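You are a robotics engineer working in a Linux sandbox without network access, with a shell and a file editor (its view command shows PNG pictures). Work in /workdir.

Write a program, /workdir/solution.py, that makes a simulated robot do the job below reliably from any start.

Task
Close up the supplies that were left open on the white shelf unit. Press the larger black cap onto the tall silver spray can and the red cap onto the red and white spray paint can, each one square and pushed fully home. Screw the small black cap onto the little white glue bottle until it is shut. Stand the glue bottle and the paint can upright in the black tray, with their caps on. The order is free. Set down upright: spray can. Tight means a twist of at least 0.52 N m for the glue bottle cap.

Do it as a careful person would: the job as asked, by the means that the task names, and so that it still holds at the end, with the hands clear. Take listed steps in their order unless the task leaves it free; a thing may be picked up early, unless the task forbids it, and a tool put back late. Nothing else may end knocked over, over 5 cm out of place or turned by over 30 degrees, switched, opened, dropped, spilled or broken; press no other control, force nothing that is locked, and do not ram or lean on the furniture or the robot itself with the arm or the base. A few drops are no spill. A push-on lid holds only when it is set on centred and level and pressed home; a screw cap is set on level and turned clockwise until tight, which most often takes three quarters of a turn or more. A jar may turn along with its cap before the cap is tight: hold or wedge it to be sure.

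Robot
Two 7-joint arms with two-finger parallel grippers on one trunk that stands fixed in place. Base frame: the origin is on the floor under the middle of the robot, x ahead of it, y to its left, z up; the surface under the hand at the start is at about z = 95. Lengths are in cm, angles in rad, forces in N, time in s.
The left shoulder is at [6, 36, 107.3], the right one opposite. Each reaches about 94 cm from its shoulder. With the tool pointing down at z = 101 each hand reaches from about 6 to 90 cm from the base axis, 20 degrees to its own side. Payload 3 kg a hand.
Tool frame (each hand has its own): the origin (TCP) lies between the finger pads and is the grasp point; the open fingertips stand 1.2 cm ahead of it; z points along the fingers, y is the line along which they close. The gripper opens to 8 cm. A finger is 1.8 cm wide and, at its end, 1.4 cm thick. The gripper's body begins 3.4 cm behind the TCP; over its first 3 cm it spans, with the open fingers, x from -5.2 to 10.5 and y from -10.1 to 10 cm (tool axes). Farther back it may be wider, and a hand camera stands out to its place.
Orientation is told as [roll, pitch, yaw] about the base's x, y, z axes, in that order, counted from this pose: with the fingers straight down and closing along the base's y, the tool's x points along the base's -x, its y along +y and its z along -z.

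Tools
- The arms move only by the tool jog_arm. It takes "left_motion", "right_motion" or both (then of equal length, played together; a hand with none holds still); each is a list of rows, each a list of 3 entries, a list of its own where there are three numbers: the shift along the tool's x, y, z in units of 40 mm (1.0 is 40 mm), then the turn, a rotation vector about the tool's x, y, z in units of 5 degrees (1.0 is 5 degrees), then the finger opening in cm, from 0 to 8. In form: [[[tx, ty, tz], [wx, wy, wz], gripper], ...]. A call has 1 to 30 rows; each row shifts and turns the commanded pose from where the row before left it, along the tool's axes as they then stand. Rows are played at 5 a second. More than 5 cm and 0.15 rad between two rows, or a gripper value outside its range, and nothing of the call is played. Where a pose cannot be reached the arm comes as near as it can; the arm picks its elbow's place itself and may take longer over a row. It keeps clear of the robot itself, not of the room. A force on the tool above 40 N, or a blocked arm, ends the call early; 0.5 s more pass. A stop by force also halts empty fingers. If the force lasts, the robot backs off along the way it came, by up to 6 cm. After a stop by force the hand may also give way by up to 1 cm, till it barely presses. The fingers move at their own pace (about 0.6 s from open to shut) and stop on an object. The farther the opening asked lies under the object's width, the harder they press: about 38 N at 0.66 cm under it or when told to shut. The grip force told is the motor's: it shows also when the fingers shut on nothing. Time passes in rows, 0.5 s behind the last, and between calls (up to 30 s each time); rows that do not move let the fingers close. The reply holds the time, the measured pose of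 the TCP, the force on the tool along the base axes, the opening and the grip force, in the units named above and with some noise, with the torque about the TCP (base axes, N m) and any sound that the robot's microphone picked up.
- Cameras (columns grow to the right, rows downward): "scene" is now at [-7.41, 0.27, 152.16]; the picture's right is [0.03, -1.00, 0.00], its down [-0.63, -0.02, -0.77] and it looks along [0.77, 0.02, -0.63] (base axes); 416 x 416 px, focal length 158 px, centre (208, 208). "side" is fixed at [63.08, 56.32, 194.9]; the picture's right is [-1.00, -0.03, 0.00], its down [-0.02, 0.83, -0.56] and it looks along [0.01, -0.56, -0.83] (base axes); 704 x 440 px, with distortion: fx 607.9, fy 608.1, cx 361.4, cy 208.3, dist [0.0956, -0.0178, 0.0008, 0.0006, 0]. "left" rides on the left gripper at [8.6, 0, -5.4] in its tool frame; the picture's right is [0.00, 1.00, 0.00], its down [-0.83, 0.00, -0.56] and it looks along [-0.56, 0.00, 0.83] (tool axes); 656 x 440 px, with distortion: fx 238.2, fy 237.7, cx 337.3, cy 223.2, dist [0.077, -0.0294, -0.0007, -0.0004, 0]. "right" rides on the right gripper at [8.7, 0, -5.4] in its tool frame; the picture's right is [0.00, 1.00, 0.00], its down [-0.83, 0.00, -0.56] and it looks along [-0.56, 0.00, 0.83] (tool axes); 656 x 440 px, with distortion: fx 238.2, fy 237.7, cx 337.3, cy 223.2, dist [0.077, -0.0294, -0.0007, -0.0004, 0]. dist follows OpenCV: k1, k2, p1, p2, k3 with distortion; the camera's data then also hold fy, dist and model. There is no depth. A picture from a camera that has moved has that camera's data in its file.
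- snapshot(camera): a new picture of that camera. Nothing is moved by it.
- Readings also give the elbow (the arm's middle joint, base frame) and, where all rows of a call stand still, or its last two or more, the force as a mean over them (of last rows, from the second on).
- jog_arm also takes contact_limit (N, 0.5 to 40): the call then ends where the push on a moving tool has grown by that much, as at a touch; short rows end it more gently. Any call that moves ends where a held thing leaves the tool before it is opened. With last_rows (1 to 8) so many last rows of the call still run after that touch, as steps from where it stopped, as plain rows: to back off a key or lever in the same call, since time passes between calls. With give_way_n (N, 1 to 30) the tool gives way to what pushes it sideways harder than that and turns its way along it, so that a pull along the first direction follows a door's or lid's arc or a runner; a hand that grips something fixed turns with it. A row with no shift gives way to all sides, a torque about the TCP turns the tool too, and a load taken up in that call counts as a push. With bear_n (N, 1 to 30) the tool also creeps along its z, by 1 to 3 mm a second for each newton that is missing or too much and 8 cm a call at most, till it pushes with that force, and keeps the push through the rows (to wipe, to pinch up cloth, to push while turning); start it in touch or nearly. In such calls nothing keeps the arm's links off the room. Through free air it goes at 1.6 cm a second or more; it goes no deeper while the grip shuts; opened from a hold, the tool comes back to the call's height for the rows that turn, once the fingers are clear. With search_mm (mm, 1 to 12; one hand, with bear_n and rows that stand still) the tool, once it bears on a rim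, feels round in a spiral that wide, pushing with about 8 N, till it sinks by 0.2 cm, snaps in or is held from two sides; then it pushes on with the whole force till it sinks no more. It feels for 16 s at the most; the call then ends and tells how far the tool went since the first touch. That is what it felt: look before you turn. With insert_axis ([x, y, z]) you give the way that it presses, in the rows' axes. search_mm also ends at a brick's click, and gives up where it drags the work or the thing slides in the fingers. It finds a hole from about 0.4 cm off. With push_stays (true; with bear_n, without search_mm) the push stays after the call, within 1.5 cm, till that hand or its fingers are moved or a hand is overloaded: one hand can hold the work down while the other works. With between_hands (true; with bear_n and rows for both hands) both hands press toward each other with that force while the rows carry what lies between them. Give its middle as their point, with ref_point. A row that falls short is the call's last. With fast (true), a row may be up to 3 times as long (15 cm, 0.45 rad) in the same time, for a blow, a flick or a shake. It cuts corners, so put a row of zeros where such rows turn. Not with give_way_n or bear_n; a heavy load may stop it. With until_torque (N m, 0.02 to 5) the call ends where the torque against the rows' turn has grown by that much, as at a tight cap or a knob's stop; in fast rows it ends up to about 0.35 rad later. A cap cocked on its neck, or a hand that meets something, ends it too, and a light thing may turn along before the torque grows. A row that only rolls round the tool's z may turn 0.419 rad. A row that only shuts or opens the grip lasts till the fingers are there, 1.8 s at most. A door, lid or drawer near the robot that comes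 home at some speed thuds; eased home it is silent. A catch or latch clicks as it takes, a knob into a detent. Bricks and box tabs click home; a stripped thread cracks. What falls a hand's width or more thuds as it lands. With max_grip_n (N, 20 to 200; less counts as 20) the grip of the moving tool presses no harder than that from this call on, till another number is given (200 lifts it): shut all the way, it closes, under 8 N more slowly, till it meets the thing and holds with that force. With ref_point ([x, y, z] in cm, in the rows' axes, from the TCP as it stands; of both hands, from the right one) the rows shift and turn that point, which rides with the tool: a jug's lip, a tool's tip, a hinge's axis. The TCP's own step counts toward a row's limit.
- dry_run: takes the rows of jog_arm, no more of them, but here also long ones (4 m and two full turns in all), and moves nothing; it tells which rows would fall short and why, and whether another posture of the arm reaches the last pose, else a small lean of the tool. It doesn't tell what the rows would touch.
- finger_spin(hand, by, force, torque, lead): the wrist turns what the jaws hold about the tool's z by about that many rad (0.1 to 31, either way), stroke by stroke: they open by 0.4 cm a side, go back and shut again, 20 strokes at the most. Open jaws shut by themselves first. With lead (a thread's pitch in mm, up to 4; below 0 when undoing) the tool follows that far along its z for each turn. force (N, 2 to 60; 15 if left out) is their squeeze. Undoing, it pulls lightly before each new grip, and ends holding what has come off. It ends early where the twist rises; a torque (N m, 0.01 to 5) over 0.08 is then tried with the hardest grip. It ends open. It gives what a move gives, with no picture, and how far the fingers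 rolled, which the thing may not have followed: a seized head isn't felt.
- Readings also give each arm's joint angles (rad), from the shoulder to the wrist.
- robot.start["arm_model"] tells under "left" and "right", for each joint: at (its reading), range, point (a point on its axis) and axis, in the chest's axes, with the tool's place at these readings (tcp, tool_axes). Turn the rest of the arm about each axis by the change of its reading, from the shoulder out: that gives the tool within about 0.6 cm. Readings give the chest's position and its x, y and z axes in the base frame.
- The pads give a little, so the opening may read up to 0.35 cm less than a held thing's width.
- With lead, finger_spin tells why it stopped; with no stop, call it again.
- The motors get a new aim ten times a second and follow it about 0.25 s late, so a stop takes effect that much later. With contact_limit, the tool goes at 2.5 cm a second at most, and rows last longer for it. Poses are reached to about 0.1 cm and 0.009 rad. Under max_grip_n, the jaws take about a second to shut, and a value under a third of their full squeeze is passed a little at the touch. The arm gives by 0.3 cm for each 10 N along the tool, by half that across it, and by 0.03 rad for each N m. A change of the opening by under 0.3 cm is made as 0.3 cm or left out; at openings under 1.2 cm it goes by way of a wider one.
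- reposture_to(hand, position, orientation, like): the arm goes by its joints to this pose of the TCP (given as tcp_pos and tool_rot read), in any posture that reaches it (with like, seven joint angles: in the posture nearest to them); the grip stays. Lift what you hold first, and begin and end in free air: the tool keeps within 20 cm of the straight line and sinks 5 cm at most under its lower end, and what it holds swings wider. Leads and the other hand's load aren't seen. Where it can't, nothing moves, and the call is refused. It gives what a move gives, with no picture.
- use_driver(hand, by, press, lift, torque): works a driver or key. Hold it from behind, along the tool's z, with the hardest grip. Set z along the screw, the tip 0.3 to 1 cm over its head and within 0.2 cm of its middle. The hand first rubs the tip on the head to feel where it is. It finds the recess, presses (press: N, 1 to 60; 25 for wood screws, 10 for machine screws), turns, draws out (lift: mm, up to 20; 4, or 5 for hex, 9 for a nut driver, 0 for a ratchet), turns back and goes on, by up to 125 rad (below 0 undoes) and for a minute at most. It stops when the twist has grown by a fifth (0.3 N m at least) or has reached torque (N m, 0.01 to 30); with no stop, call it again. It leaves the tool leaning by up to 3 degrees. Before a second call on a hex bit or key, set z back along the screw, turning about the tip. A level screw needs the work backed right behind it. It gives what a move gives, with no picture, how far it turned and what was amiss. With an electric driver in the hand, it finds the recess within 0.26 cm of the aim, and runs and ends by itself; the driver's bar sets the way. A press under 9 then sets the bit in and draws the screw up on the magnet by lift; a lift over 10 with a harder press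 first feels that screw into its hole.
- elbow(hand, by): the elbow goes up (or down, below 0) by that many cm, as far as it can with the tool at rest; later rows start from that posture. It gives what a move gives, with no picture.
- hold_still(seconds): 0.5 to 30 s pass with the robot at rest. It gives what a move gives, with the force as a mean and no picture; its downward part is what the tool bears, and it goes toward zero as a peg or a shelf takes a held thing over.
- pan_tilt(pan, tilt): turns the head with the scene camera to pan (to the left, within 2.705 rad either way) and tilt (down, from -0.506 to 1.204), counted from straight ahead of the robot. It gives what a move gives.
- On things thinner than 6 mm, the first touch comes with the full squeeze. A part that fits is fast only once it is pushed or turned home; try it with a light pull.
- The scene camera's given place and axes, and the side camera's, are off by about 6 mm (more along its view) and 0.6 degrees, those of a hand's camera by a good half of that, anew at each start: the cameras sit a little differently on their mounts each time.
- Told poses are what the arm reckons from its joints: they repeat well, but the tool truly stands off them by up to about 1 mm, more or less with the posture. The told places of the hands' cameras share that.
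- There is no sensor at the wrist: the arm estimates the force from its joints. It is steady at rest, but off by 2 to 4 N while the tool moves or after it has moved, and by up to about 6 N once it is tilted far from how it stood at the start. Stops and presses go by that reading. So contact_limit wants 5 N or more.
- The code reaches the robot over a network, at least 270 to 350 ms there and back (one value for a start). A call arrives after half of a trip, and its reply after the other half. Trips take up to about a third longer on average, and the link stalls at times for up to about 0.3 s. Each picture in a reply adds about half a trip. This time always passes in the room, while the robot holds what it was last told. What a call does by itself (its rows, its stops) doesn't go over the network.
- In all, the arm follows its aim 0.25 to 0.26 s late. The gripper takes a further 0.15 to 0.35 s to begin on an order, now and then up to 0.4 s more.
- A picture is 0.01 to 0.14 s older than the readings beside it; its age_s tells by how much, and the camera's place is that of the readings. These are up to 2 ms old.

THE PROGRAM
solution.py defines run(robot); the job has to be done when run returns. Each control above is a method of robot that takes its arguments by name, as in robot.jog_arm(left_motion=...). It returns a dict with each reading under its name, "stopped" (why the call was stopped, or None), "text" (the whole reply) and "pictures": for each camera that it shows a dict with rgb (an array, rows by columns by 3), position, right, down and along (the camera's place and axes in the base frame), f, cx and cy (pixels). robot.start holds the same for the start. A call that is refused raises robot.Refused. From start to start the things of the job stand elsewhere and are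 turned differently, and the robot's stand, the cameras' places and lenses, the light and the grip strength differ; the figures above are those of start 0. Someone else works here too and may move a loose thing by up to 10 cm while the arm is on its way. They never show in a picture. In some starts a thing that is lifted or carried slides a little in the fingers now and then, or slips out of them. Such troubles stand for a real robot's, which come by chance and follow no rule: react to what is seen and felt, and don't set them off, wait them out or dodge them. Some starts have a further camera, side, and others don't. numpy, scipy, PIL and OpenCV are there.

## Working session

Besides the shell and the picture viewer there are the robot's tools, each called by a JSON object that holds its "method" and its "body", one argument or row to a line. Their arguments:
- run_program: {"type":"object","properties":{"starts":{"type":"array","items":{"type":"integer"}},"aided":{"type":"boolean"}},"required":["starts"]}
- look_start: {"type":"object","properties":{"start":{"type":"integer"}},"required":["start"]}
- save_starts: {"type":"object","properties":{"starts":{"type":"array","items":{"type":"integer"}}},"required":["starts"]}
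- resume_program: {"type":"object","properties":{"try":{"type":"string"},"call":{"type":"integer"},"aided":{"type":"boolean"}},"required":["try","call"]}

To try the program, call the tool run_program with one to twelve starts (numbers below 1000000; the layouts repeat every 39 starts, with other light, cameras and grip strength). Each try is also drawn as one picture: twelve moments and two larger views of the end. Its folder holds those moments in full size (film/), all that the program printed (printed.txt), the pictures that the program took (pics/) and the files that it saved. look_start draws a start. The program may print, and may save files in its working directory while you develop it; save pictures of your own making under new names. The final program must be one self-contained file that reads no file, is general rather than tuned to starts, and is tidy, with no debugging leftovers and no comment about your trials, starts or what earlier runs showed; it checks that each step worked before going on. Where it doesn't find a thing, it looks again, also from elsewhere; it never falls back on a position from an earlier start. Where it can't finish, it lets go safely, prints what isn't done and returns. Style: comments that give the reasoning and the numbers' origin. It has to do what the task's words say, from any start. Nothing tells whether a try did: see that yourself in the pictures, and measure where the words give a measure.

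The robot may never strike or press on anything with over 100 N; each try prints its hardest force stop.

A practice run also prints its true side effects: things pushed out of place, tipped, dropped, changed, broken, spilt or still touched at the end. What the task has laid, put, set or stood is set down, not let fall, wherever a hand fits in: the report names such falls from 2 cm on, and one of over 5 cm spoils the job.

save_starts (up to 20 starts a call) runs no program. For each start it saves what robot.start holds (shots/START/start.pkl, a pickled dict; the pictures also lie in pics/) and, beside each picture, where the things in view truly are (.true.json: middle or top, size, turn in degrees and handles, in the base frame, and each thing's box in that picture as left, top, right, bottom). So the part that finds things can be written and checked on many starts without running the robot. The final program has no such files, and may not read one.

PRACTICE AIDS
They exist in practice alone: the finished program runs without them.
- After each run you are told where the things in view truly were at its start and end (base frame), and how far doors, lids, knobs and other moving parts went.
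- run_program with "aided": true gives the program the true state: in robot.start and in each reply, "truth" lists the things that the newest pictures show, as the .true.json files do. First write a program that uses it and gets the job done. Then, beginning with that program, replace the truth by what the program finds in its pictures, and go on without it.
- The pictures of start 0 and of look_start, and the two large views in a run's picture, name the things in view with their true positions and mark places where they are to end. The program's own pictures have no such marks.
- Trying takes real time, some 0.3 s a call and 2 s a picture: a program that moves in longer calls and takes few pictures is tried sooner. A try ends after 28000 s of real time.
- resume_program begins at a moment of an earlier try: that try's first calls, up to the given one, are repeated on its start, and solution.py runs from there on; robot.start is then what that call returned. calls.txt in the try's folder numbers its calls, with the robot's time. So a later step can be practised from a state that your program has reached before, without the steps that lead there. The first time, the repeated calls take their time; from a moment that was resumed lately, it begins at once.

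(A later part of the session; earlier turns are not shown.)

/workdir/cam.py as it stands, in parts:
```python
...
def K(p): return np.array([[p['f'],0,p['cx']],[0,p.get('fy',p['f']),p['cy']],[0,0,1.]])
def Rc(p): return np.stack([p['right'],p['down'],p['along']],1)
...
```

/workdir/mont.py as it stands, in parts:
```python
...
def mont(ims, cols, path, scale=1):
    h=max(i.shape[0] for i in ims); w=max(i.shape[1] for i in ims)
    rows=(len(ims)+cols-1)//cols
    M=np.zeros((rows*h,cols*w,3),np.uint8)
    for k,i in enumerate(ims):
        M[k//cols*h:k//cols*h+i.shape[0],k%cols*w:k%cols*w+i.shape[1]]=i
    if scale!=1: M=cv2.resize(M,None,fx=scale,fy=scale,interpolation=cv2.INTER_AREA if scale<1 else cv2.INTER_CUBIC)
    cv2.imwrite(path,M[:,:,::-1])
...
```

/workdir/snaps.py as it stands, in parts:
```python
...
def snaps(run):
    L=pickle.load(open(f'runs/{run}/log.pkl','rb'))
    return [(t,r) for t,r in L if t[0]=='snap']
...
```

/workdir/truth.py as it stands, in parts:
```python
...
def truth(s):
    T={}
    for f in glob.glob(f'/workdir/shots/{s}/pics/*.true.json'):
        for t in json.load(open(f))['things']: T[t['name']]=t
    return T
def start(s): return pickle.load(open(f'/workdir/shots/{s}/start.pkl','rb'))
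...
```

```bash
cd /workdir && ls && cat explib.py ehelp.py e.py
```

```text
cam.py
e.py
ehelp.py
explib.py
kin.py
mont.py
pics
runs
shots
snaps.py
solution.py
start0
truth.py
v
import numpy as np, pickle, time, os, sys
from scipy.spatial.transform import Rotation as Rot
R0=np.diag([-1.,1,-1])
def Rof(rpy): return Rot.from_euler('xyz',rpy).as_matrix()@R0
def rpy_of(R): return Rot.from_matrix(R@R0).as_euler('xyz')
def tool(az,tilt,flip=False):
    R=Rot.from_euler('z',az,degrees=True).as_matrix()@Rot.from_euler('y',-tilt,degrees=True).as_matrix()@R0
    return R@np.diag([-1.,-1,1]) if flip else R
def Rz(a):
    a=np.asarray(a,float); c,s,o=np.cos(a),np.sin(a),np.zeros(a.shape)
    return np.stack([c,-s,o,s,c,o,o,o,o+1],-1).reshape(a.shape+(3,3))
def Ry(a):
    a=np.asarray(a,float); c,s,o=np.cos(a),np.sin(a),np.zeros(a.shape)
    return np.stack([c,o,s,o,o+1,o,-s,o,c],-1).reshape(a.shape+(3,3))
UP,FORE,WR=np.array([8.25,0,31.6]),np.array([-8.25,0,38.4]),np.array([-8.8,0,20.7])
LIM=np.array([[-2.86234, 2.86234], [-1.72788, 1.72788], [-2.86234, 2.86234], [0.10472, 3.03687], [-2.86234, 2.86234], [-0.57596, 3.12414], [-3.64774, 2.07694]])
SG={'left':np.array([-1,1,-1,1,-1,1,-1.]),'right':np.ones(7)}
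SH={'left':np.array([6,36,107.3]),'right':np.array([6,-36,107.3])}
def fk(h,q):
    q=np.asarray(q)*SG[h]
    R3=Rz(q[...,0])@Ry(q[...,1])@Rz(q[...,2]); E=SH[h]+R3@UP
    R4=R3@Ry(q[...,3]); W=E+R4@FORE; R5=R4@Rz(q[...,4]); R6=R5@Ry(q[...,5])
    return W+R6@WR, R6@Rz(q[...,6]), dict(R3=R3,R4=R4,R5=R5,R6=R6,E=E,W=W)
def ik(h,p,R,margin=0.1):
    q7=np.arange(LIM[6,0],LIM[6,1],0.02)*SG[h][6]
    R6=R@Rz(-q7); v=p-R6@WR-SH[h]
    a,b=np.linalg.norm(UP),np.linalg.norm(FORE)
    with np.errstate(invalid='ignore'):
        q4=0.46700+np.arccos(((v*v).sum(1)-a*a-b*b)/(2*a*b))
        v4=Ry(-q4)@UP+FORE; v6=np.einsum('nji,nj->ni',R6,v)
        base=np.arctan2(-v6[:,0],v6[:,2]); sp=np.arccos(v4[:,2]/np.hypot(v6[:,0],v6[:,2]))
    out=[]
    for q6 in (base+sp,base-sp):
        q6=(q6+1.5)%(2*np.pi)-1.5
        v5=np.einsum('nij,nj->ni',Ry(q6),v6); q5=np.arctan2(v5[:,1],-v5[:,0])
        R3=R6@Ry(-q6)@Rz(-q5)@Ry(-q4)
        for s in (1,-1):
            out.append(np.stack([np.arctan2(s*R3[:,1,2],s*R3[:,0,2]),s*np.arccos(np.clip(R3[:,2,2],-1,1)),np.arctan2(s*R3[:,2,1],-s*R3[:,2,0]),q4,q5,q6,q7],1))
    Q=np.concatenate(out)*SG[h]
    return Q[np.all((Q>LIM[:,0]+margin)&(Q<LIM[:,1]-margin),1)]
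class X:
    def __init__(s,robot):
        s.r=robot; s.st=dict(robot.start); s.LOG=[]; s.g={h:8. for h in SG}; s.cmd={}
        for h in SG: s.sync(h)
    def sync(s,h): s.cmd[h]=s.pose(h)
    def pose(s,h): return np.array(s.st[h+'_tcp_pos']),Rof(s.st[h+'_tool_rot'])
    def q(s,h): return np.array(s.st[h+'_joint angles'])
    def upd(s,r,tag):
        s.st.update(r); s.LOG.append((tag,r)); return r
    def truth(s,n):
        for tag,r in s.LOG[::-1]+[(0,s.r.start)]:
            for t in r.get('truth',[]):
                if t['name']==n: return t
    def extra(s,r): return [l for l in r['text'].split('\n') if not l.startswith(('left_','right_','time','chest','head')) and 'joints allow' not in l and 'stops so far' not in l]
    def show(s,h,r,tag=''):
        p,R=s.pose(h); c,Rc=s.cmd[h]
        print(f"{tag} t={r['time']} {h} p={p} e={np.round(p-c,2)} {np.round(Rot.from_matrix(Rc.T@R).as_rotvec(),3)} F={r[h+'_ft_force']} T={r[h+'_torque']} w={r[h+'_grip_width']},{r[h+'_gripper_force']} q={np.round(s.q(h),2).tolist()}",r['stopped'] or '',s.extra(r) or '')
    def rep(s,h,p,R,like=None):
        p=np.array(p,float)
        if like is None:
            Q=ik(h,p,R,0.15); F=fk(h,Q)[2]
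            like=Q[np.argmin(-F['E'][:,2]*0.3+np.linalg.norm(Q-s.q(h),axis=1)+2*abs(Q[:,2]))]
        r=s.upd(s.r.reposture_to(hand=h,position=p.tolist(),orientation=rpy_of(R).tolist(),like=like.tolist()),('rep',h,p,R,like))
        s.cmd[h]=(p,R); s.show(h,r,'rep'); print('     like err',np.round(s.q(h)-like,3).tolist()); return r
    def move(s,h,p=None,R=None,g=None,d=None,step=3,wstep=0.12,still=0,**kw):
        p0,Ra=s.cmd[h]
        p=p0+np.array(d if d is not None else (0,0,0)) if p is None else np.array(p,float)
        R=Ra if R is None else R
        if g is not None: s.g[h]=g
        w=Rot.from_matrix(Ra.T@R).as_rotvec()
        n=int(max(1,np.ceil(np.linalg.norm(p-p0)/step),np.ceil(np.linalg.norm(w)/wstep)))
        rows=[[list((Ra@Rot.from_rotvec(w*i/n).as_matrix()).T@(p-p0)/n/4),list(np.degrees(w)/n/5),s.g[h]] for i in range(n)]
        rows+=[[[0,0,0],[0,0,0],s.g[h]]]*still
        s.cmd[h]=(p,R)
        for k in range(0,len(rows),30):
            r=s.upd(s.r.jog_arm(**{h+'_motion':rows[k:k+30]},**kw),('move',h,p,R))
            if r['stopped']: break
        s.show(h,r,'jog')
        if r['stopped'] or 'bear_n' in kw or 'give_way_n' in kw: s.sync(h)
        return r
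    def snap(s,c,tag=''):
        r=s.r.snapshot(camera=c)
        r=dict(r); r['_pose']={h:s.pose(h) for h in SG}; r['_q']={h:s.q(h) for h in SG}; r['_w']={h:s.st[h+'_grip_width'] for h in SG}
        s.LOG.append((('snap',c,tag),r)); return r
    def call(s,name,h,**kw):
        r=s.upd(getattr(s.r,name)(**kw),(name,h)); s.show(h,r,name); return r
    def save(s): pickle.dump(s.LOG,open('log.pkl','wb'))
def run(robot):
    x=X(robot)
    try: exp(x)
    finally: x.save()
def brief(x,h,r):
    print('   z',r[h+'_tcp_pos'],'F',r.get(h+'_mean force',r[h+'_ft_force']),'T',r[h+'_torque'],'w',r[h+'_grip_width'],x.extra(r) or '',r['stopped'] or '')
def quiet(x,f,*a,**k):
    s=x.show; x.show=lambda *a:None
    try: r=f(*a,**k)
    finally: x.show=s
    brief(x,a[0],r); return r
def tr(x,*names):
    r=x.snap('side')
    for t in r['truth']:
        if t['name'] in names: print('   TRUE',t['name'],t['centre'],t.get('tilt'),t.get('yaw'),t.get('foot_top_z'),t.get('now',''),{k:v for k,v in t.items() if k not in ('name','centre','tilt','yaw','foot_top_z','size','box','now','handles','axis','moves','shut_open')} or '')
def exp(x):
    x.show=lambda *a:None
    import builtins; builtins.print=lambda *a,**k:None
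    T={t['name']:t for t in x.r.start['truth']}
    C=np.mean([T[n]['centre'][:2] for n in ('hair spray can','spray can','glue bottle','black tray') if n in T],0)
    for h,s in (('left',1),('right',-1)):
        for c in ('left','right','scene'):
            r=dict(x.r.start); r['_pose']={h:x.pose(h) for h in SG}; r['_q']={h:x.q(h) for h in SG}
            if h=='left': x.LOG.append((('snap',c,'start'),r))
    x.rep('right',[30,-48,138],tool(-20,0))
    for h,s in (('left',1),('right',-1)):
        d=C-SH[h][:2]; phi=np.degrees(np.arctan2(d[1],d[0])); u=d/np.linalg.norm(d); v=np.array([-u[1],u[0]]); D=np.linalg.norm(d)
        rho=np.clip(D-12,45,62)
        for a,b,z,az,tl,fl in ((-14,0,134,0,0,0),(-4,-12,135,50,0,0),(-4,12,135,-50,0,0),(8,8,134,0,35,1),(-10,-8,136,0,35,1)):
            x.rep(h,list(SH[h][:2]+u*(rho+a)+v*b)+[z],tool(phi+az,tl,fl)); x.snap(h,'survey')
        x.rep(h,[30,48*s,138],tool(20*s,0))
    x.snap('scene','survey'); x.snap('side','survey')
```

```bash
cd /workdir && cat cam.py truth.py mont.py snaps.py && ls runs && ls runs/010_start0 && ls shots/0 shots/0/pics
```

```text
import numpy as np, cv2
def K(p): return np.array([[p['f'],0,p['cx']],[0,p.get('fy',p['f']),p['cy']],[0,0,1.]])
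def Rc(p): return np.stack([p['right'],p['down'],p['along']],1)
def rays(p,uv):
    n=cv2.undistortPoints(np.array(uv,float).reshape(-1,1,2),K(p),np.array(p.get('dist',np.zeros(5)))).reshape(-1,2)
    return np.c_[n,np.ones(len(n))]@Rc(p).T
def proj(p,X):
    c=(np.array(X,float).reshape(-1,3)-p['position'])@Rc(p)
    return cv2.projectPoints(c,np.zeros(3),np.zeros(3),K(p),np.array(p.get('dist',np.zeros(5))))[0].reshape(-1,2)
def onplane(p,uv,o,n):
    d=rays(p,uv); t=((np.array(o)-p['position'])@n)/(d@n); return p['position']+d*t[:,None]
import json,glob,pickle,os
def truth(s):
    T={}
    for f in glob.glob(f'/workdir/shots/{s}/pics/*.true.json'):
        for t in json.load(open(f))['things']: T[t['name']]=t
    return T
def start(s): return pickle.load(open(f'/workdir/shots/{s}/start.pkl','rb'))
def starts(): return sorted(int(x) for x in os.listdir('/workdir/shots'))
if __name__=='__main__':
    for s in starts():
        T=truth(s); d=start(s)
        print(s, list(d['pictures']), d['left_tcp_pos'], d['right_tcp_pos'], d['head pan, tilt'])
        for n,t in T.items():
            if 'size' in t: print('    ',n,t['centre'],t['size'],t['yaw'],t['foot_top_z'])
import sys, numpy as np, cv2
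from truth import *
def mont(ims, cols, path, scale=1):
    h=max(i.shape[0] for i in ims); w=max(i.shape[1] for i in ims)
    rows=(len(ims)+cols-1)//cols
    M=np.zeros((rows*h,cols*w,3),np.uint8)
    for k,i in enumerate(ims):
        M[k//cols*h:k//cols*h+i.shape[0],k%cols*w:k%cols*w+i.shape[1]]=i
    if scale!=1: M=cv2.resize(M,None,fx=scale,fy=scale,interpolation=cv2.INTER_AREA if scale<1 else cv2.INTER_CUBIC)
    cv2.imwrite(path,M[:,:,::-1])
if __name__=='__main__':
    cam=sys.argv[1]; ss=[int(x) for x in sys.argv[2].split(',')]
    ims=[]
    for s in ss:
        im=start(s)['pictures'][cam]['rgb'].copy()
        cv2.putText(im,str(s),(5,20),0,0.7,(255,255,0),2); ims.append(im)
    mont(ims,3,'v/m.png',float(sys.argv[3]) if len(sys.argv)>3 else 1)
import pickle,sys,cv2,numpy as np
from mont import mont
def snaps(run):
    L=pickle.load(open(f'runs/{run}/log.pkl','rb'))
    return [(t,r) for t,r in L if t[0]=='snap']
if __name__=='__main__':
    S=[(t,r) for t,r in snaps(sys.argv[1]) if t[1]!='side' or len(sys.argv)>4]
    print([(i,t[1:]) for i,(t,_) in enumerate(S)])
    idx=eval(sys.argv[2]); crop=eval(sys.argv[3]) if len(sys.argv)>3 else None
    ims=[]
    for i in idx:
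        t,r=S[i]; im=r['pictures'][t[1]]['rgb']
        if crop: im=cv2.resize(im[crop[1]:crop[3],crop[0]:crop[2]],None,fx=crop[4],fy=crop[4],interpolation=cv2.INTER_CUBIC)
        im=(255*(im/255.)**0.7).astype(np.uint8); cv2.putText(im,f'{i} {t[2]}',(5,20),0,0.7,(255,255,0),2); ims.append(im)
    mont(ims,min(len(ims),max(1,1750//ims[0].shape[1])),'v/m.png')
003_start0
004_start0
005_start0
006_start0
007_start0
008_start0
009_start0
009_start117
009_start39
009_start78
010_start0
010_start1
010_start14
010_start29
010_start3
010_start4
calls.txt
film
film.png
log.pkl
pics
printed.txt
solution.py
shots/0:
pics
start.pkl

shots/0/pics:
000_left.json
000_left.png
000_left.true.json
000_right.json
000_right.png
000_right.true.json
000_scene.json
000_scene.png
000_scene.true.json
000_side.json
000_side.png
000_side.true.json
```

```bash
cd /workdir && python3 - <<'E'
from snaps import *
S=snaps('010_start0')
print([(i,t[1:]) for i,(t,_) in enumerate(S)])
ims=[S[i][1]['pictures'][S[i][0][1]]['rgb'] for i in (0,1,3,4,5,6,7,8,11)]
mont(ims,3,'v/m.png',0.9)
from truth import *
for n,t in truth(0).items(): print(n,t)
E
```

```text
[(0, ('left', 'start')), (1, ('right', 'start')), (2, ('scene', 'start')), (3, ('left', 'survey')), (4, ('left', 'survey')), (5, ('left', 'survey')), (6, ('left', 'survey')), (7, ('left', 'survey')), (8, ('right', 'survey')), (9, ('right', 'survey')), (10, ('right', 'survey')), (11, ('right', 'survey')), (12, ('right', 'survey')), (13, ('scene', 'survey')), (14, ('side', 'survey'))]
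hair spray can {'name': 'hair spray can', 'centre': [72.5, 17.5, 108.1], 'size': [5.6, 5.6, 26.3], 'yaw': 52.0, 'tilt': 0, 'foot_top_z': [95.0, 121.3], 'box': [335, 237, 362, 331]}
spray can {'name': 'spray can', 'centre': [74.4, -4.8, 103.9], 'size': [6.6, 6.6, 17.9], 'yaw': 125.0, 'tilt': 0, 'foot_top_z': [95.0, 112.9], 'box': [241, 240, 281, 298]}
glue bottle {'name': 'glue bottle', 'centre': [55.6, 3.2, 100.3], 'size': [4.2, 4.2, 10.7], 'yaw': 170.0, 'tilt': 0, 'foot_top_z': [95.0, 105.7], 'box': [274, 185, 298, 220]}
black tray {'name': 'black tray', 'centre': [91.4, 3.7, 98.5], 'size': [19.0, 30.0, 7.0], 'yaw': 45.0, 'tilt': 0, 'foot_top_z': [95.0, 102.0], 'box': [259, 253, 335, 338]}
hair spray button {'name': 'hair spray button', 'centre': [72.5, 17.5, 122.5], 'handles': [[72.5, 17.5, 123.2]], 'moves': 'slides', 'axis': [0.0, 0.0, -1.0], 'now': -0.0, 'shut_open': [0.0, 0.4], 'box': [344, 327, 354, 339]}
```

View /workdir/v/m.png

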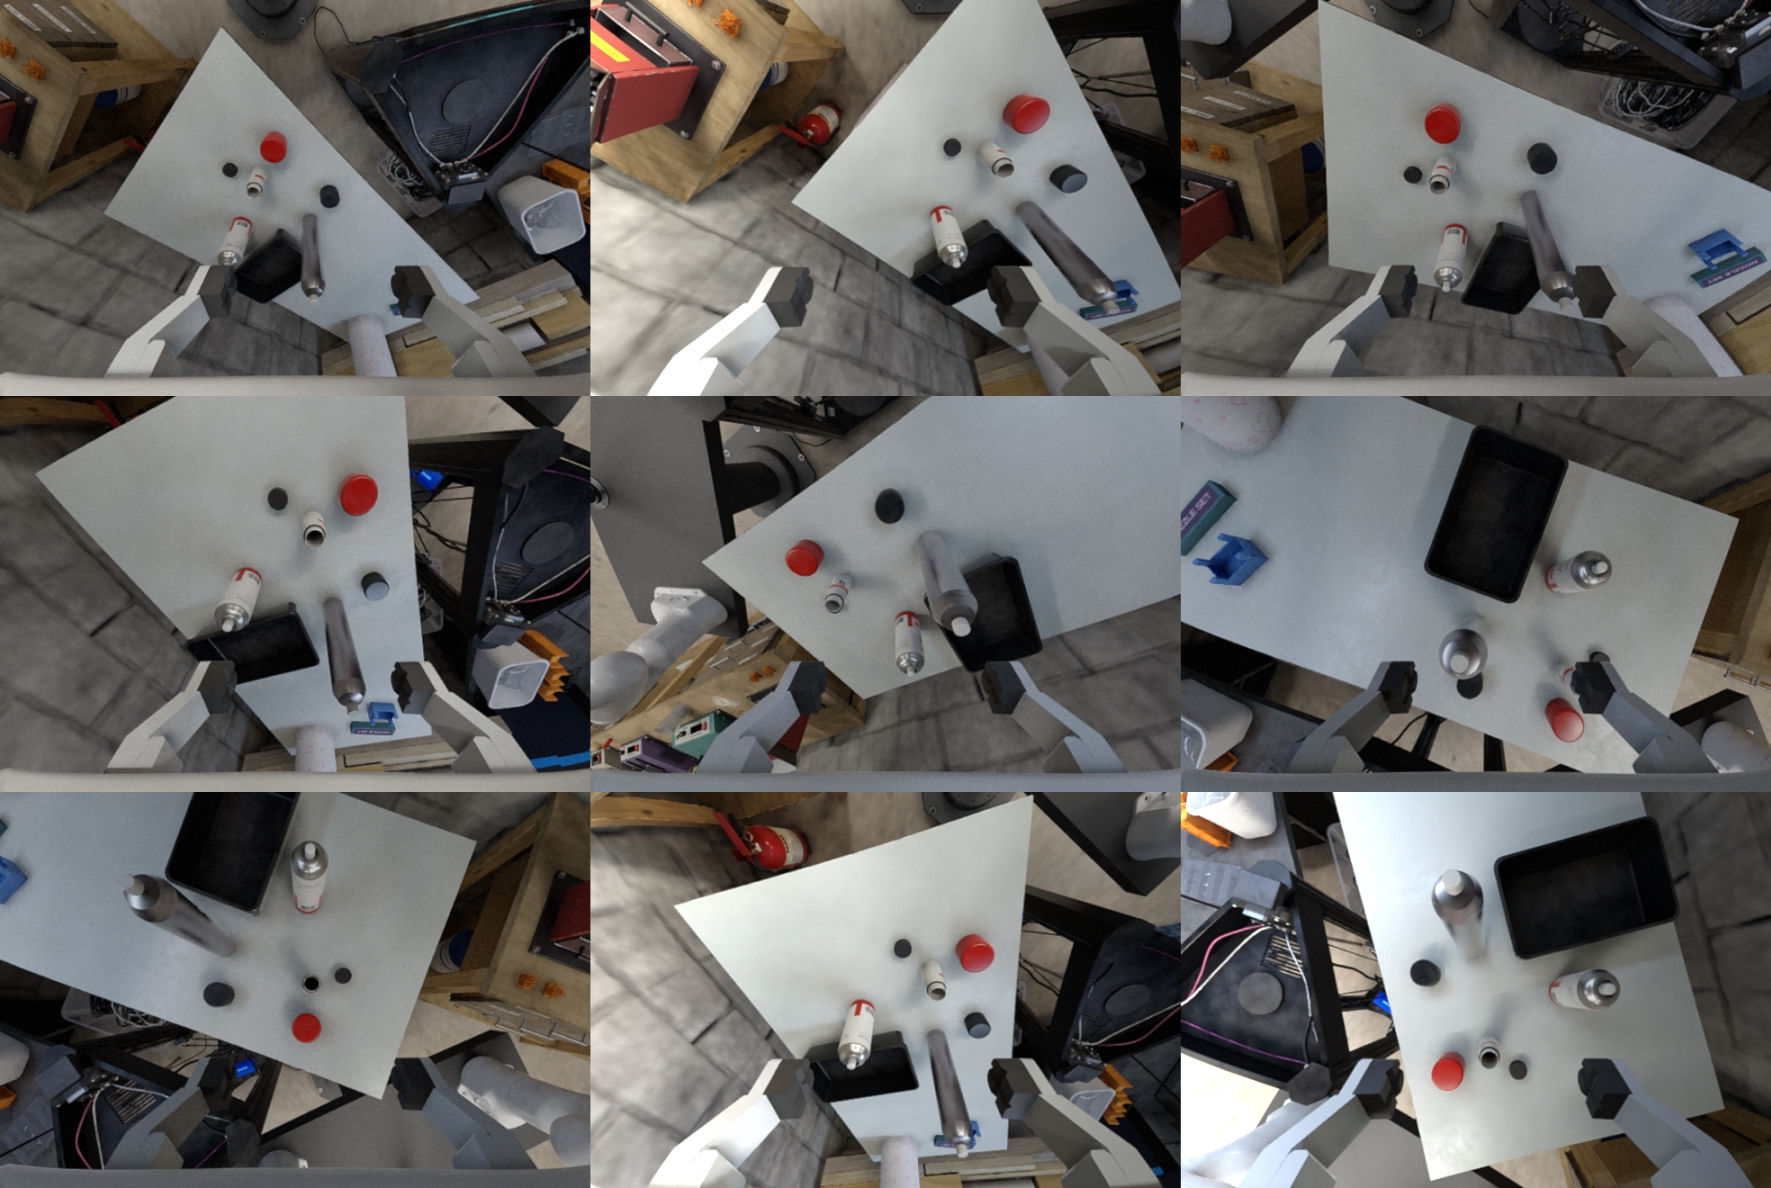

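```bash
mkdir -p /workdir/dev && cd /workdir && cat > dev/cal0.py <<'E'
import sys; sys.path.insert(0,'/workdir')
import numpy as np, cv2, time
from snaps import snaps
from cam import *
from scipy.spatial.transform import Rotation as Rot
from scipy.optimize import least_squares
sift=cv2.SIFT_create(contrastThreshold=0.02, enable_precise_upscale=True)
def feats(p):
    g=cv2.cvtColor(p['rgb'],cv2.COLOR_RGB2GRAY); g=(255*(g/255.)**0.6).astype(np.uint8)
    m=np.full(g.shape,255,np.uint8); m[405:]=0
    k,d=sift.detectAndCompute(g,m)
    uv=np.array([x.pt for x in k]); sz=np.array([x.size for x in k])
    d=np.sqrt(d/d.sum(1,keepdims=True))
    n=cv2.undistortPoints(uv.reshape(-1,1,2),K(p),np.array(p['dist'])).reshape(-1,2)
    return np.c_[n,np.ones(len(n))],d.astype(np.float32),sz
def cams(V,x,H):
    out=[]
    for v in V:
        k=H.index(v['h'])*6; c=x[k:k+6]; R=Rc(v['p'])
        out.append((np.array(v['p']['position'])+R@c[:3],R@Rot.from_rotvec(c[3:]).as_matrix()))
    return out
def epi(ca,cb,a,b):
    A=a@ca[1].T; B=b@cb[1].T; t=cb[0]-ca[0]
    la=np.cross(t,B)@ca[1]; lb=np.cross(t,A)@cb[1]
    e=(la*a).sum(1)/np.sqrt((la[:,:2]**2).sum(1)+(lb[:,:2]**2).sum(1))*238
    n=np.cross(A,B); nn=(n*n).sum(1)
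    da=(np.cross(t,B)*n).sum(1)/nn; db=(np.cross(t,A)*n).sum(1)/nn
    return e,da,db
def calibrate(V,H,verbose=True):
    F=[feats(v['p']) for v in V]; C=cams(V,np.zeros(12),H); P=[]
    for i in range(len(V)):
        for j in range(i):
            if np.linalg.norm(C[i][0]-C[j][0])<4: continue
            S=F[i][1]@F[j][1].T; b=S.argmax(1); s=np.sort(S,1)[:,-2:]; d=np.sqrt(np.maximum(2-2*s,0))
            ok=(d[:,1]<0.85*d[:,0])&(S.argmax(0)[b]==np.arange(len(b)))
            a_,b_=F[i][0][ok],F[j][0][b[ok]]; sz=np.maximum(F[i][2][ok],F[j][2][b[ok]])
            e,da,db=epi(C[i],C[j],a_,b_)
            g=(abs(e)<6)&(da>8)&(db>8)&(da<400)&(sz<12)
            if g.sum()>=3: P.append((i,j,a_[g],b_[g],1/(0.2+0.06*sz[g])))
    def res(x):
        C=cams(V,x,H)
        return np.concatenate([epi(C[i],C[j],a,b)[0]*w for i,j,a,b,w in P])
    pr=np.tile([1/.35]*3+[1/.006]*3,2)
    x=np.zeros(12)
    for sc in (4,1):
        r=least_squares(lambda x:np.r_[res(x),x*pr],x,loss='cauchy',f_scale=sc,x_scale=1/pr); x=r.x
    sd=np.sqrt(np.diag(np.linalg.inv(r.jac.T@r.jac)))
    if verbose: print('n',len(r.fun),'med',np.median(abs(res(x))).round(2),'was',np.median(abs(res(0*x))).round(2),'x',(x*np.tile([10]*3+[1000]*3,2)).round(1).tolist(),'sd',(sd*np.tile([10]*3+[1000]*3,2)).round(1).tolist())
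    return x
def views(run):
    return [dict(h=t[1],p=r['pictures'][t[1]],pose=r['_pose'][t[1]],truth=r['truth']) for t,r in snaps(run) if t[1] in('left','right')]
if __name__=='__main__':
    for s in (0,1,3,4,14,29):
        V=views(f'010_start{s}'); t=time.time()
        print(s); calibrate(V,['left','right'])
        for h in ('left','right'): calibrate([v for v in V if v['h']==h],['left','right'])
        print(time.time()-t)
E
python3 dev/cal0.py
```

```text
0
n 1648 med 0.95 was 3.13 x [-3.3, -1.7, -6.2, 6.7, -2.0, 2.7, -0.4, 1.9, 5.4, 1.1, -8.7, 10.0] sd [0.3, 0.4, 1.0, 0.4, 0.3, 0.6, 0.3, 0.4, 1.0, 0.4, 0.3, 0.6]
n 364 med 1.1 was 2.59 x [-4.3, -0.8, -3.3, 7.0, -0.4, -0.2, 0.0, 0.0, 0.0, 0.0, 0.0, 0.0] sd [0.4, 0.6, 1.9, 0.7, 0.6, 1.6, 3.5, 3.5, 3.5, 6.0, 6.0, 6.0]
n 432 med 0.72 was 2.35 x [0.0, 0.0, 0.0, 0.0, 0.0, 0.0, -0.2, 1.6, 2.7, -0.2, -8.7, 8.3] sd [3.5, 3.5, 3.5, 6.0, 6.0, 6.0, 0.4, 0.9, 1.5, 0.8, 0.6, 1.0]
3.966728448867798
1
n 1959 med 0.85 was 2.5 x [-1.5, 3.2, 10.1, -4.6, -0.7, 0.9, 0.5, 2.4, 4.5, -1.7, -6.6, 7.3] sd [0.3, 0.3, 0.9, 0.3, 0.3, 0.5, 0.3, 0.3, 0.9, 0.3, 0.3, 0.5]
n 406 med 0.93 was 2.64 x [-1.3, 3.6, 9.1, -4.0, -0.7, 0.0, 0.0, 0.0, 0.0, 0.0, 0.0, 0.0] sd [0.4, 0.5, 1.8, 0.7, 0.5, 1.1, 3.5, 3.5, 3.5, 6.0, 6.0, 6.0]
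n 487 med 0.71 was 2.11 x [0.0, 0.0, 0.0, 0.0, 0.0, 0.0, 0.8, 1.9, 0.9, -2.5, -6.7, 6.7] sd [3.5, 3.5, 3.5, 6.0, 6.0, 6.0, 0.4, 0.5, 1.6, 0.6, 0.6, 1.2]
3.538766860961914
3
n 1837 med 1.17 was 2.08 x [-1.9, 1.0, -5.6, -6.8, 3.0, 2.6, -0.1, 4.2, -2.7, 1.8, -1.6, 2.6] sd [0.3, 0.3, 0.8, 0.4, 0.3, 0.6, 0.3, 0.3, 0.8, 0.4, 0.3, 0.6]
n 483 med 1.02 was 1.56 x [-1.8, 2.1, -4.6, -4.2, 2.7, 2.0, 0.0, 0.0, 0.0, 0.0, 0.0, 0.0] sd [0.5, 0.5, 1.6, 0.6, 0.6, 1.2, 3.5, 3.5, 3.5, 6.0, 6.0, 6.0]
n 490 med 1.03 was 1.45 x [0.0, 0.0, 0.0, 0.0, 0.0, 0.0, -0.0, 3.6, -4.6, -0.2, -2.4, 5.2] sd [3.5, 3.5, 3.5, 6.0, 6.0, 6.0, 0.3, 0.5, 1.5, 0.6, 0.5, 1.1]
3.4230144023895264
4
n 1548 med 0.85 was 3.43 x [2.6, -0.6, 1.6, 6.4, 9.9, -4.1, 2.9, -0.5, -2.1, -1.6, 3.8, -1.0] sd [0.4, 0.3, 0.7, 0.4, 0.4, 0.7, 0.3, 0.3, 0.7, 0.4, 0.4, 0.7]
n 381 med 0.76 was 3.18 x [2.3, 0.2, -0.9, 6.3, 10.4, -4.4, 0.0, 0.0, 0.0, 0.0, 0.0, 0.0] sd [0.6, 0.7, 1.5, 0.7, 0.7, 1.3, 3.5, 3.5, 3.5, 6.0, 6.0, 6.0]
n 389 med 0.97 was 2.2 x [0.0, 0.0, 0.0, 0.0, 0.0, 0.0, 2.5, -1.5, 1.6, -0.7, 3.8, 0.0] sd [3.5, 3.5, 3.5, 6.0, 6.0, 6.0, 0.5, 0.7, 1.5, 0.8, 0.6, 1.1]
3.4180338382720947
14
n 1774 med 0.84 was 2.17 x [2.9, -1.6, 4.6, 6.2, 3.0, 0.0, 0.0, -0.7, 4.5, 0.2, -1.5, -1.3] sd [0.2, 0.3, 0.8, 0.4, 0.3, 0.5, 0.2, 0.3, 0.8, 0.3, 0.3, 0.5]
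n 553 med 0.85 was 2.32 x [3.0, -1.3, 3.5, 6.6, 3.1, -0.2, 0.0, 0.0, 0.0, 0.0, 0.0, 0.0] sd [0.3, 0.5, 1.4, 0.6, 0.4, 0.9, 3.5, 3.5, 3.5, 6.0, 6.0, 6.0]
n 537 med 0.67 was 1.21 x [0.0, 0.0, 0.0, 0.0, 0.0, 0.0, 0.2, -0.3, 3.2, 0.8, -1.9, -0.5] sd [3.5, 3.5, 3.5, 6.0, 6.0, 6.0, 0.3, 0.4, 1.5, 0.4, 0.4, 0.7]
2.9771220684051514
29
n 1772 med 1.06 was 3.09 x [3.7, -2.3, -3.7, 1.0, 1.7, 3.4, 0.1, -0.9, -4.0, 7.8, -1.6, -1.2] sd [0.2, 0.4, 0.7, 0.3, 0.3, 0.5, 0.2, 0.4, 0.8, 0.4, 0.3, 0.5]
n 576 med 0.78 was 2.66 x [3.4, -2.8, -4.8, -0.2, 1.9, 4.1, 0.0, 0.0, 0.0, 0.0, 0.0, 0.0] sd [0.3, 0.5, 0.9, 0.4, 0.4, 0.7, 3.5, 3.5, 3.5, 6.0, 6.0, 6.0]
n 603 med 1.05 was 2.09 x [0.0, 0.0, 0.0, 0.0, 0.0, 0.0, -0.3, -0.6, -2.9, 8.9, -0.8, -3.0] sd [3.5, 3.5, 3.5, 6.0, 6.0, 6.0, 0.3, 0.6, 1.9, 0.6, 0.4, 1.1]
3.604297637939453
```

```bash
cd /workdir && python3 - <<'E'
from mont import *
ims=[]
for s in (0,5,14,22,29,38):
    d=start(s); im=cv2.resize(d['pictures']['scene']['rgb'],None,fx=1.4,fy=1.4,interpolation=cv2.INTER_CUBIC)
    cv2.putText(im,str(s),(5,20),0,0.7,(255,255,0),2); ims.append(im)
mont(ims,3,'v/m.png')
for s in range(39):
    d=start(s); print(s,d['left_tcp_pos'],d['right_tcp_pos'],d['head pan, tilt'],np.round(d['left_tool_rot'],2).tolist(), 'side' in d['pictures'])
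E
ls runs/010_start0/film; cat runs/010_start0/calls.txt | head -20
```

```text
0 [37.89, 15.76, 143.63] [45.23, -17.56, 138.27] [0.03, 0.688] [0.0, 0.0, 0.0] True
1 [31.68, 11.1, 145.39] [36.52, -18.8, 144.06] [0.044, 0.522] [0.0, 0.0, 0.0] True
2 [40.02, 9.45, 141.15] [41.38, -25.3, 144.07] [-0.262, 0.419] [0.0, -0.0, 0.0] True
3 [31.85, 10.93, 143.84] [44.28, -19.91, 135.57] [-0.11, 0.703] [0.0, 0.0, 0.0] True
4 [37.91, 15.71, 144.21] [42.27, -23.85, 143.44] [0.054, 0.571] [0.0, 0.0, 0.0] True
5 [45.42, 17.12, 137.79] [43.44, -21.56, 137.36] [0.148, 0.583] [0.0, 0.0, 0.0] True
6 [45.17, 17.72, 139.89] [42.55, -23.2, 142.06] [-0.147, 0.737] [0.0, 0.0, 0.0] True
7 [40.39, 7.59, 138.63] [43.5, -21.48, 140.72] [-0.084, 0.614] [0.0, 0.0, 0.0] True
8 [47.83, 27.0, 141.59] [45.65, -16.4, 138.27] [0.058, 0.576] [0.0, 0.0, 0.0] True
9 [43.78, 20.79, 139.27] [40.02, -9.0, 138.25] [0.014, 0.62] [0.0, 0.0, 0.0] True
10 [46.78, 12.72, 138.52] [48.57, -21.72, 139.43] [0.04, 0.522] [0.0, -0.0, -0.0] True
11 [43.35, 21.79, 135.82] [46.02, -15.5, 138.15] [0.134, 0.515] [0.0, 0.0, 0.0] True
12 [45.56, 16.62, 139.26] [45.33, -17.42, 136.4] [0.061, 0.581] [0.0, 0.0, 0.0] True
13 [41.47, 25.22, 134.91] [47.12, -11.54, 135.59] [0.082, 0.621] [0.0, 0.0, 0.0] True
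14 [33.58, 0.46, 137.34] [49.44, -46.46, 138.18] [-0.293, 0.703] [0.0, 0.0, 0.0] True
15 [39.04, 12.77, 142.59] [45.59, -29.91, 138.4] [0.056, 0.653] [-0.0, -0.0, -0.0] True
16 [33.14, 5.77, 145.16] [42.07, -24.08, 134.67] [-0.061, 0.702] [0.0, 0.0, 0.0] True
17 [43.99, 20.47, 139.64] [32.43, -8.78, 144.3] [0.035, 0.607] [0.0, 0.0, 0.0] True
18 [33.31, 3.57, 141.62] [42.21, -46.94, 134.54] [-0.166, 0.557] [0.0, 0.0, 0.0] True
19 [55.01, 25.34, 135.89] [42.25, -23.93, 144.09] [-0.04, 0.702] [0.0, -0.0, 0.0] True
20 [43.84, 20.76, 141.89] [38.6, -14.05, 141.63] [-0.138, 0.634] [0.0, 0.0, 0.0] True
21 [37.49, 16.85, 143.22] [39.58, -10.76, 140.57] [0.061, 0.665] [0.0, 0.0, 0.0] True
22 [46.34, 14.37, 138.67] [44.85, -18.58, 139.96] [0.014, 0.644] [0.0, -0.0, 0.0] True
23 [40.67, 5.67, 137.47] [42.81, -35.29, 137.09] [-0.042, 0.447] [0.0, 0.0, 0.0] True
24 [39.69, 27.81, 143.84] [32.76, -7.4, 143.66] [0.033, 0.604] [0.0, -0.0, -0.0] True
25 [42.1, 24.28, 141.0] [40.23, -7.92, 138.77] [0.08, 0.49] [0.0, -0.01, 0.0] True
26 [39.35, 11.65, 141.45] [45.46, -34.69, 137.56] [-0.072, 0.539] [0.0, 0.0, 0.0] True
27 [46.12, 15.02, 139.62] [52.28, -31.08, 136.2] [-0.171, 0.606] [-0.0, 0.0, 0.0] True
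28 [32.74, 7.64, 142.22] [36.92, -17.87, 143.19] [0.049, 0.597] [0.0, 0.0, 0.0] True
29 [41.04, -1.61, 132.43] [40.13, -55.36, 140.98] [-0.674, 0.545] [0.0, 0.0, 0.0] True
30 [43.94, 20.43, 142.15] [37.61, -16.44, 144.96] [-0.089, 0.668] [0.0, -0.0, 0.0] True
31 [46.47, 14.09, 137.14] [47.26, -24.37, 136.89] [0.033, 0.515] [0.0, -0.0, 0.0] True
32 [31.14, 12.56, 144.92] [43.83, -20.79, 139.88] [-0.017, 0.635] [0.0, 0.0, 0.0] True
33 [39.82, 10.01, 140.84] [53.8, -31.26, 137.13] [-0.028, 0.536] [0.0, 0.0, 0.0] True
34 [46.57, 13.57, 138.54] [44.38, -19.62, 139.93] [-0.192, 0.59] [0.0, 0.0, 0.0] True
35 [32.36, 9.12, 144.94] [42.63, -23.1, 142.29] [0.024, 0.522] [0.0, 0.0, 0.0] True
36 [44.9, 18.43, 137.89] [43.73, -20.95, 141.09] [-0.003, 0.438] [0.0, 0.0, -0.0] True
37 [32.25, 9.06, 144.67] [38.07, -15.26, 144.2] [-0.017, 0.674] [0.0, -0.0, -0.0] True
38 [33.37, -4.03, 138.61] [38.68, -43.83, 134.86] [-0.29, 0.525] [0.0, 0.0, 0.0] True
00_0s.png
01_7s.png
02_7s.png
03_15s.png
04_23s.png
05_30s.png
06_30s.png
07_41s.png
08_50s.png
09_50s.png
10_50s.png
11_51s.png
1 1.9 s reposture_to
2 3.6 s reposture_to
3 3.9 s snapshot
4 6.5 s reposture_to
5 6.8 s snapshot
6 10.9 s reposture_to
7 11.2 s snapshot
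8 15.3 s reposture_to
9 15.6 s snapshot
10 17.8 s reposture_to
11 18.1 s snapshot
12 23.0 s reposture_to
13 26.3 s reposture_to
14 26.6 s snapshot
15 29.9 s reposture_to
16 30.2 s snapshot
17 34.2 s reposture_to
18 34.6 s snapshot
19 41.2 s reposture_to
20 41.5 s snapshot
```

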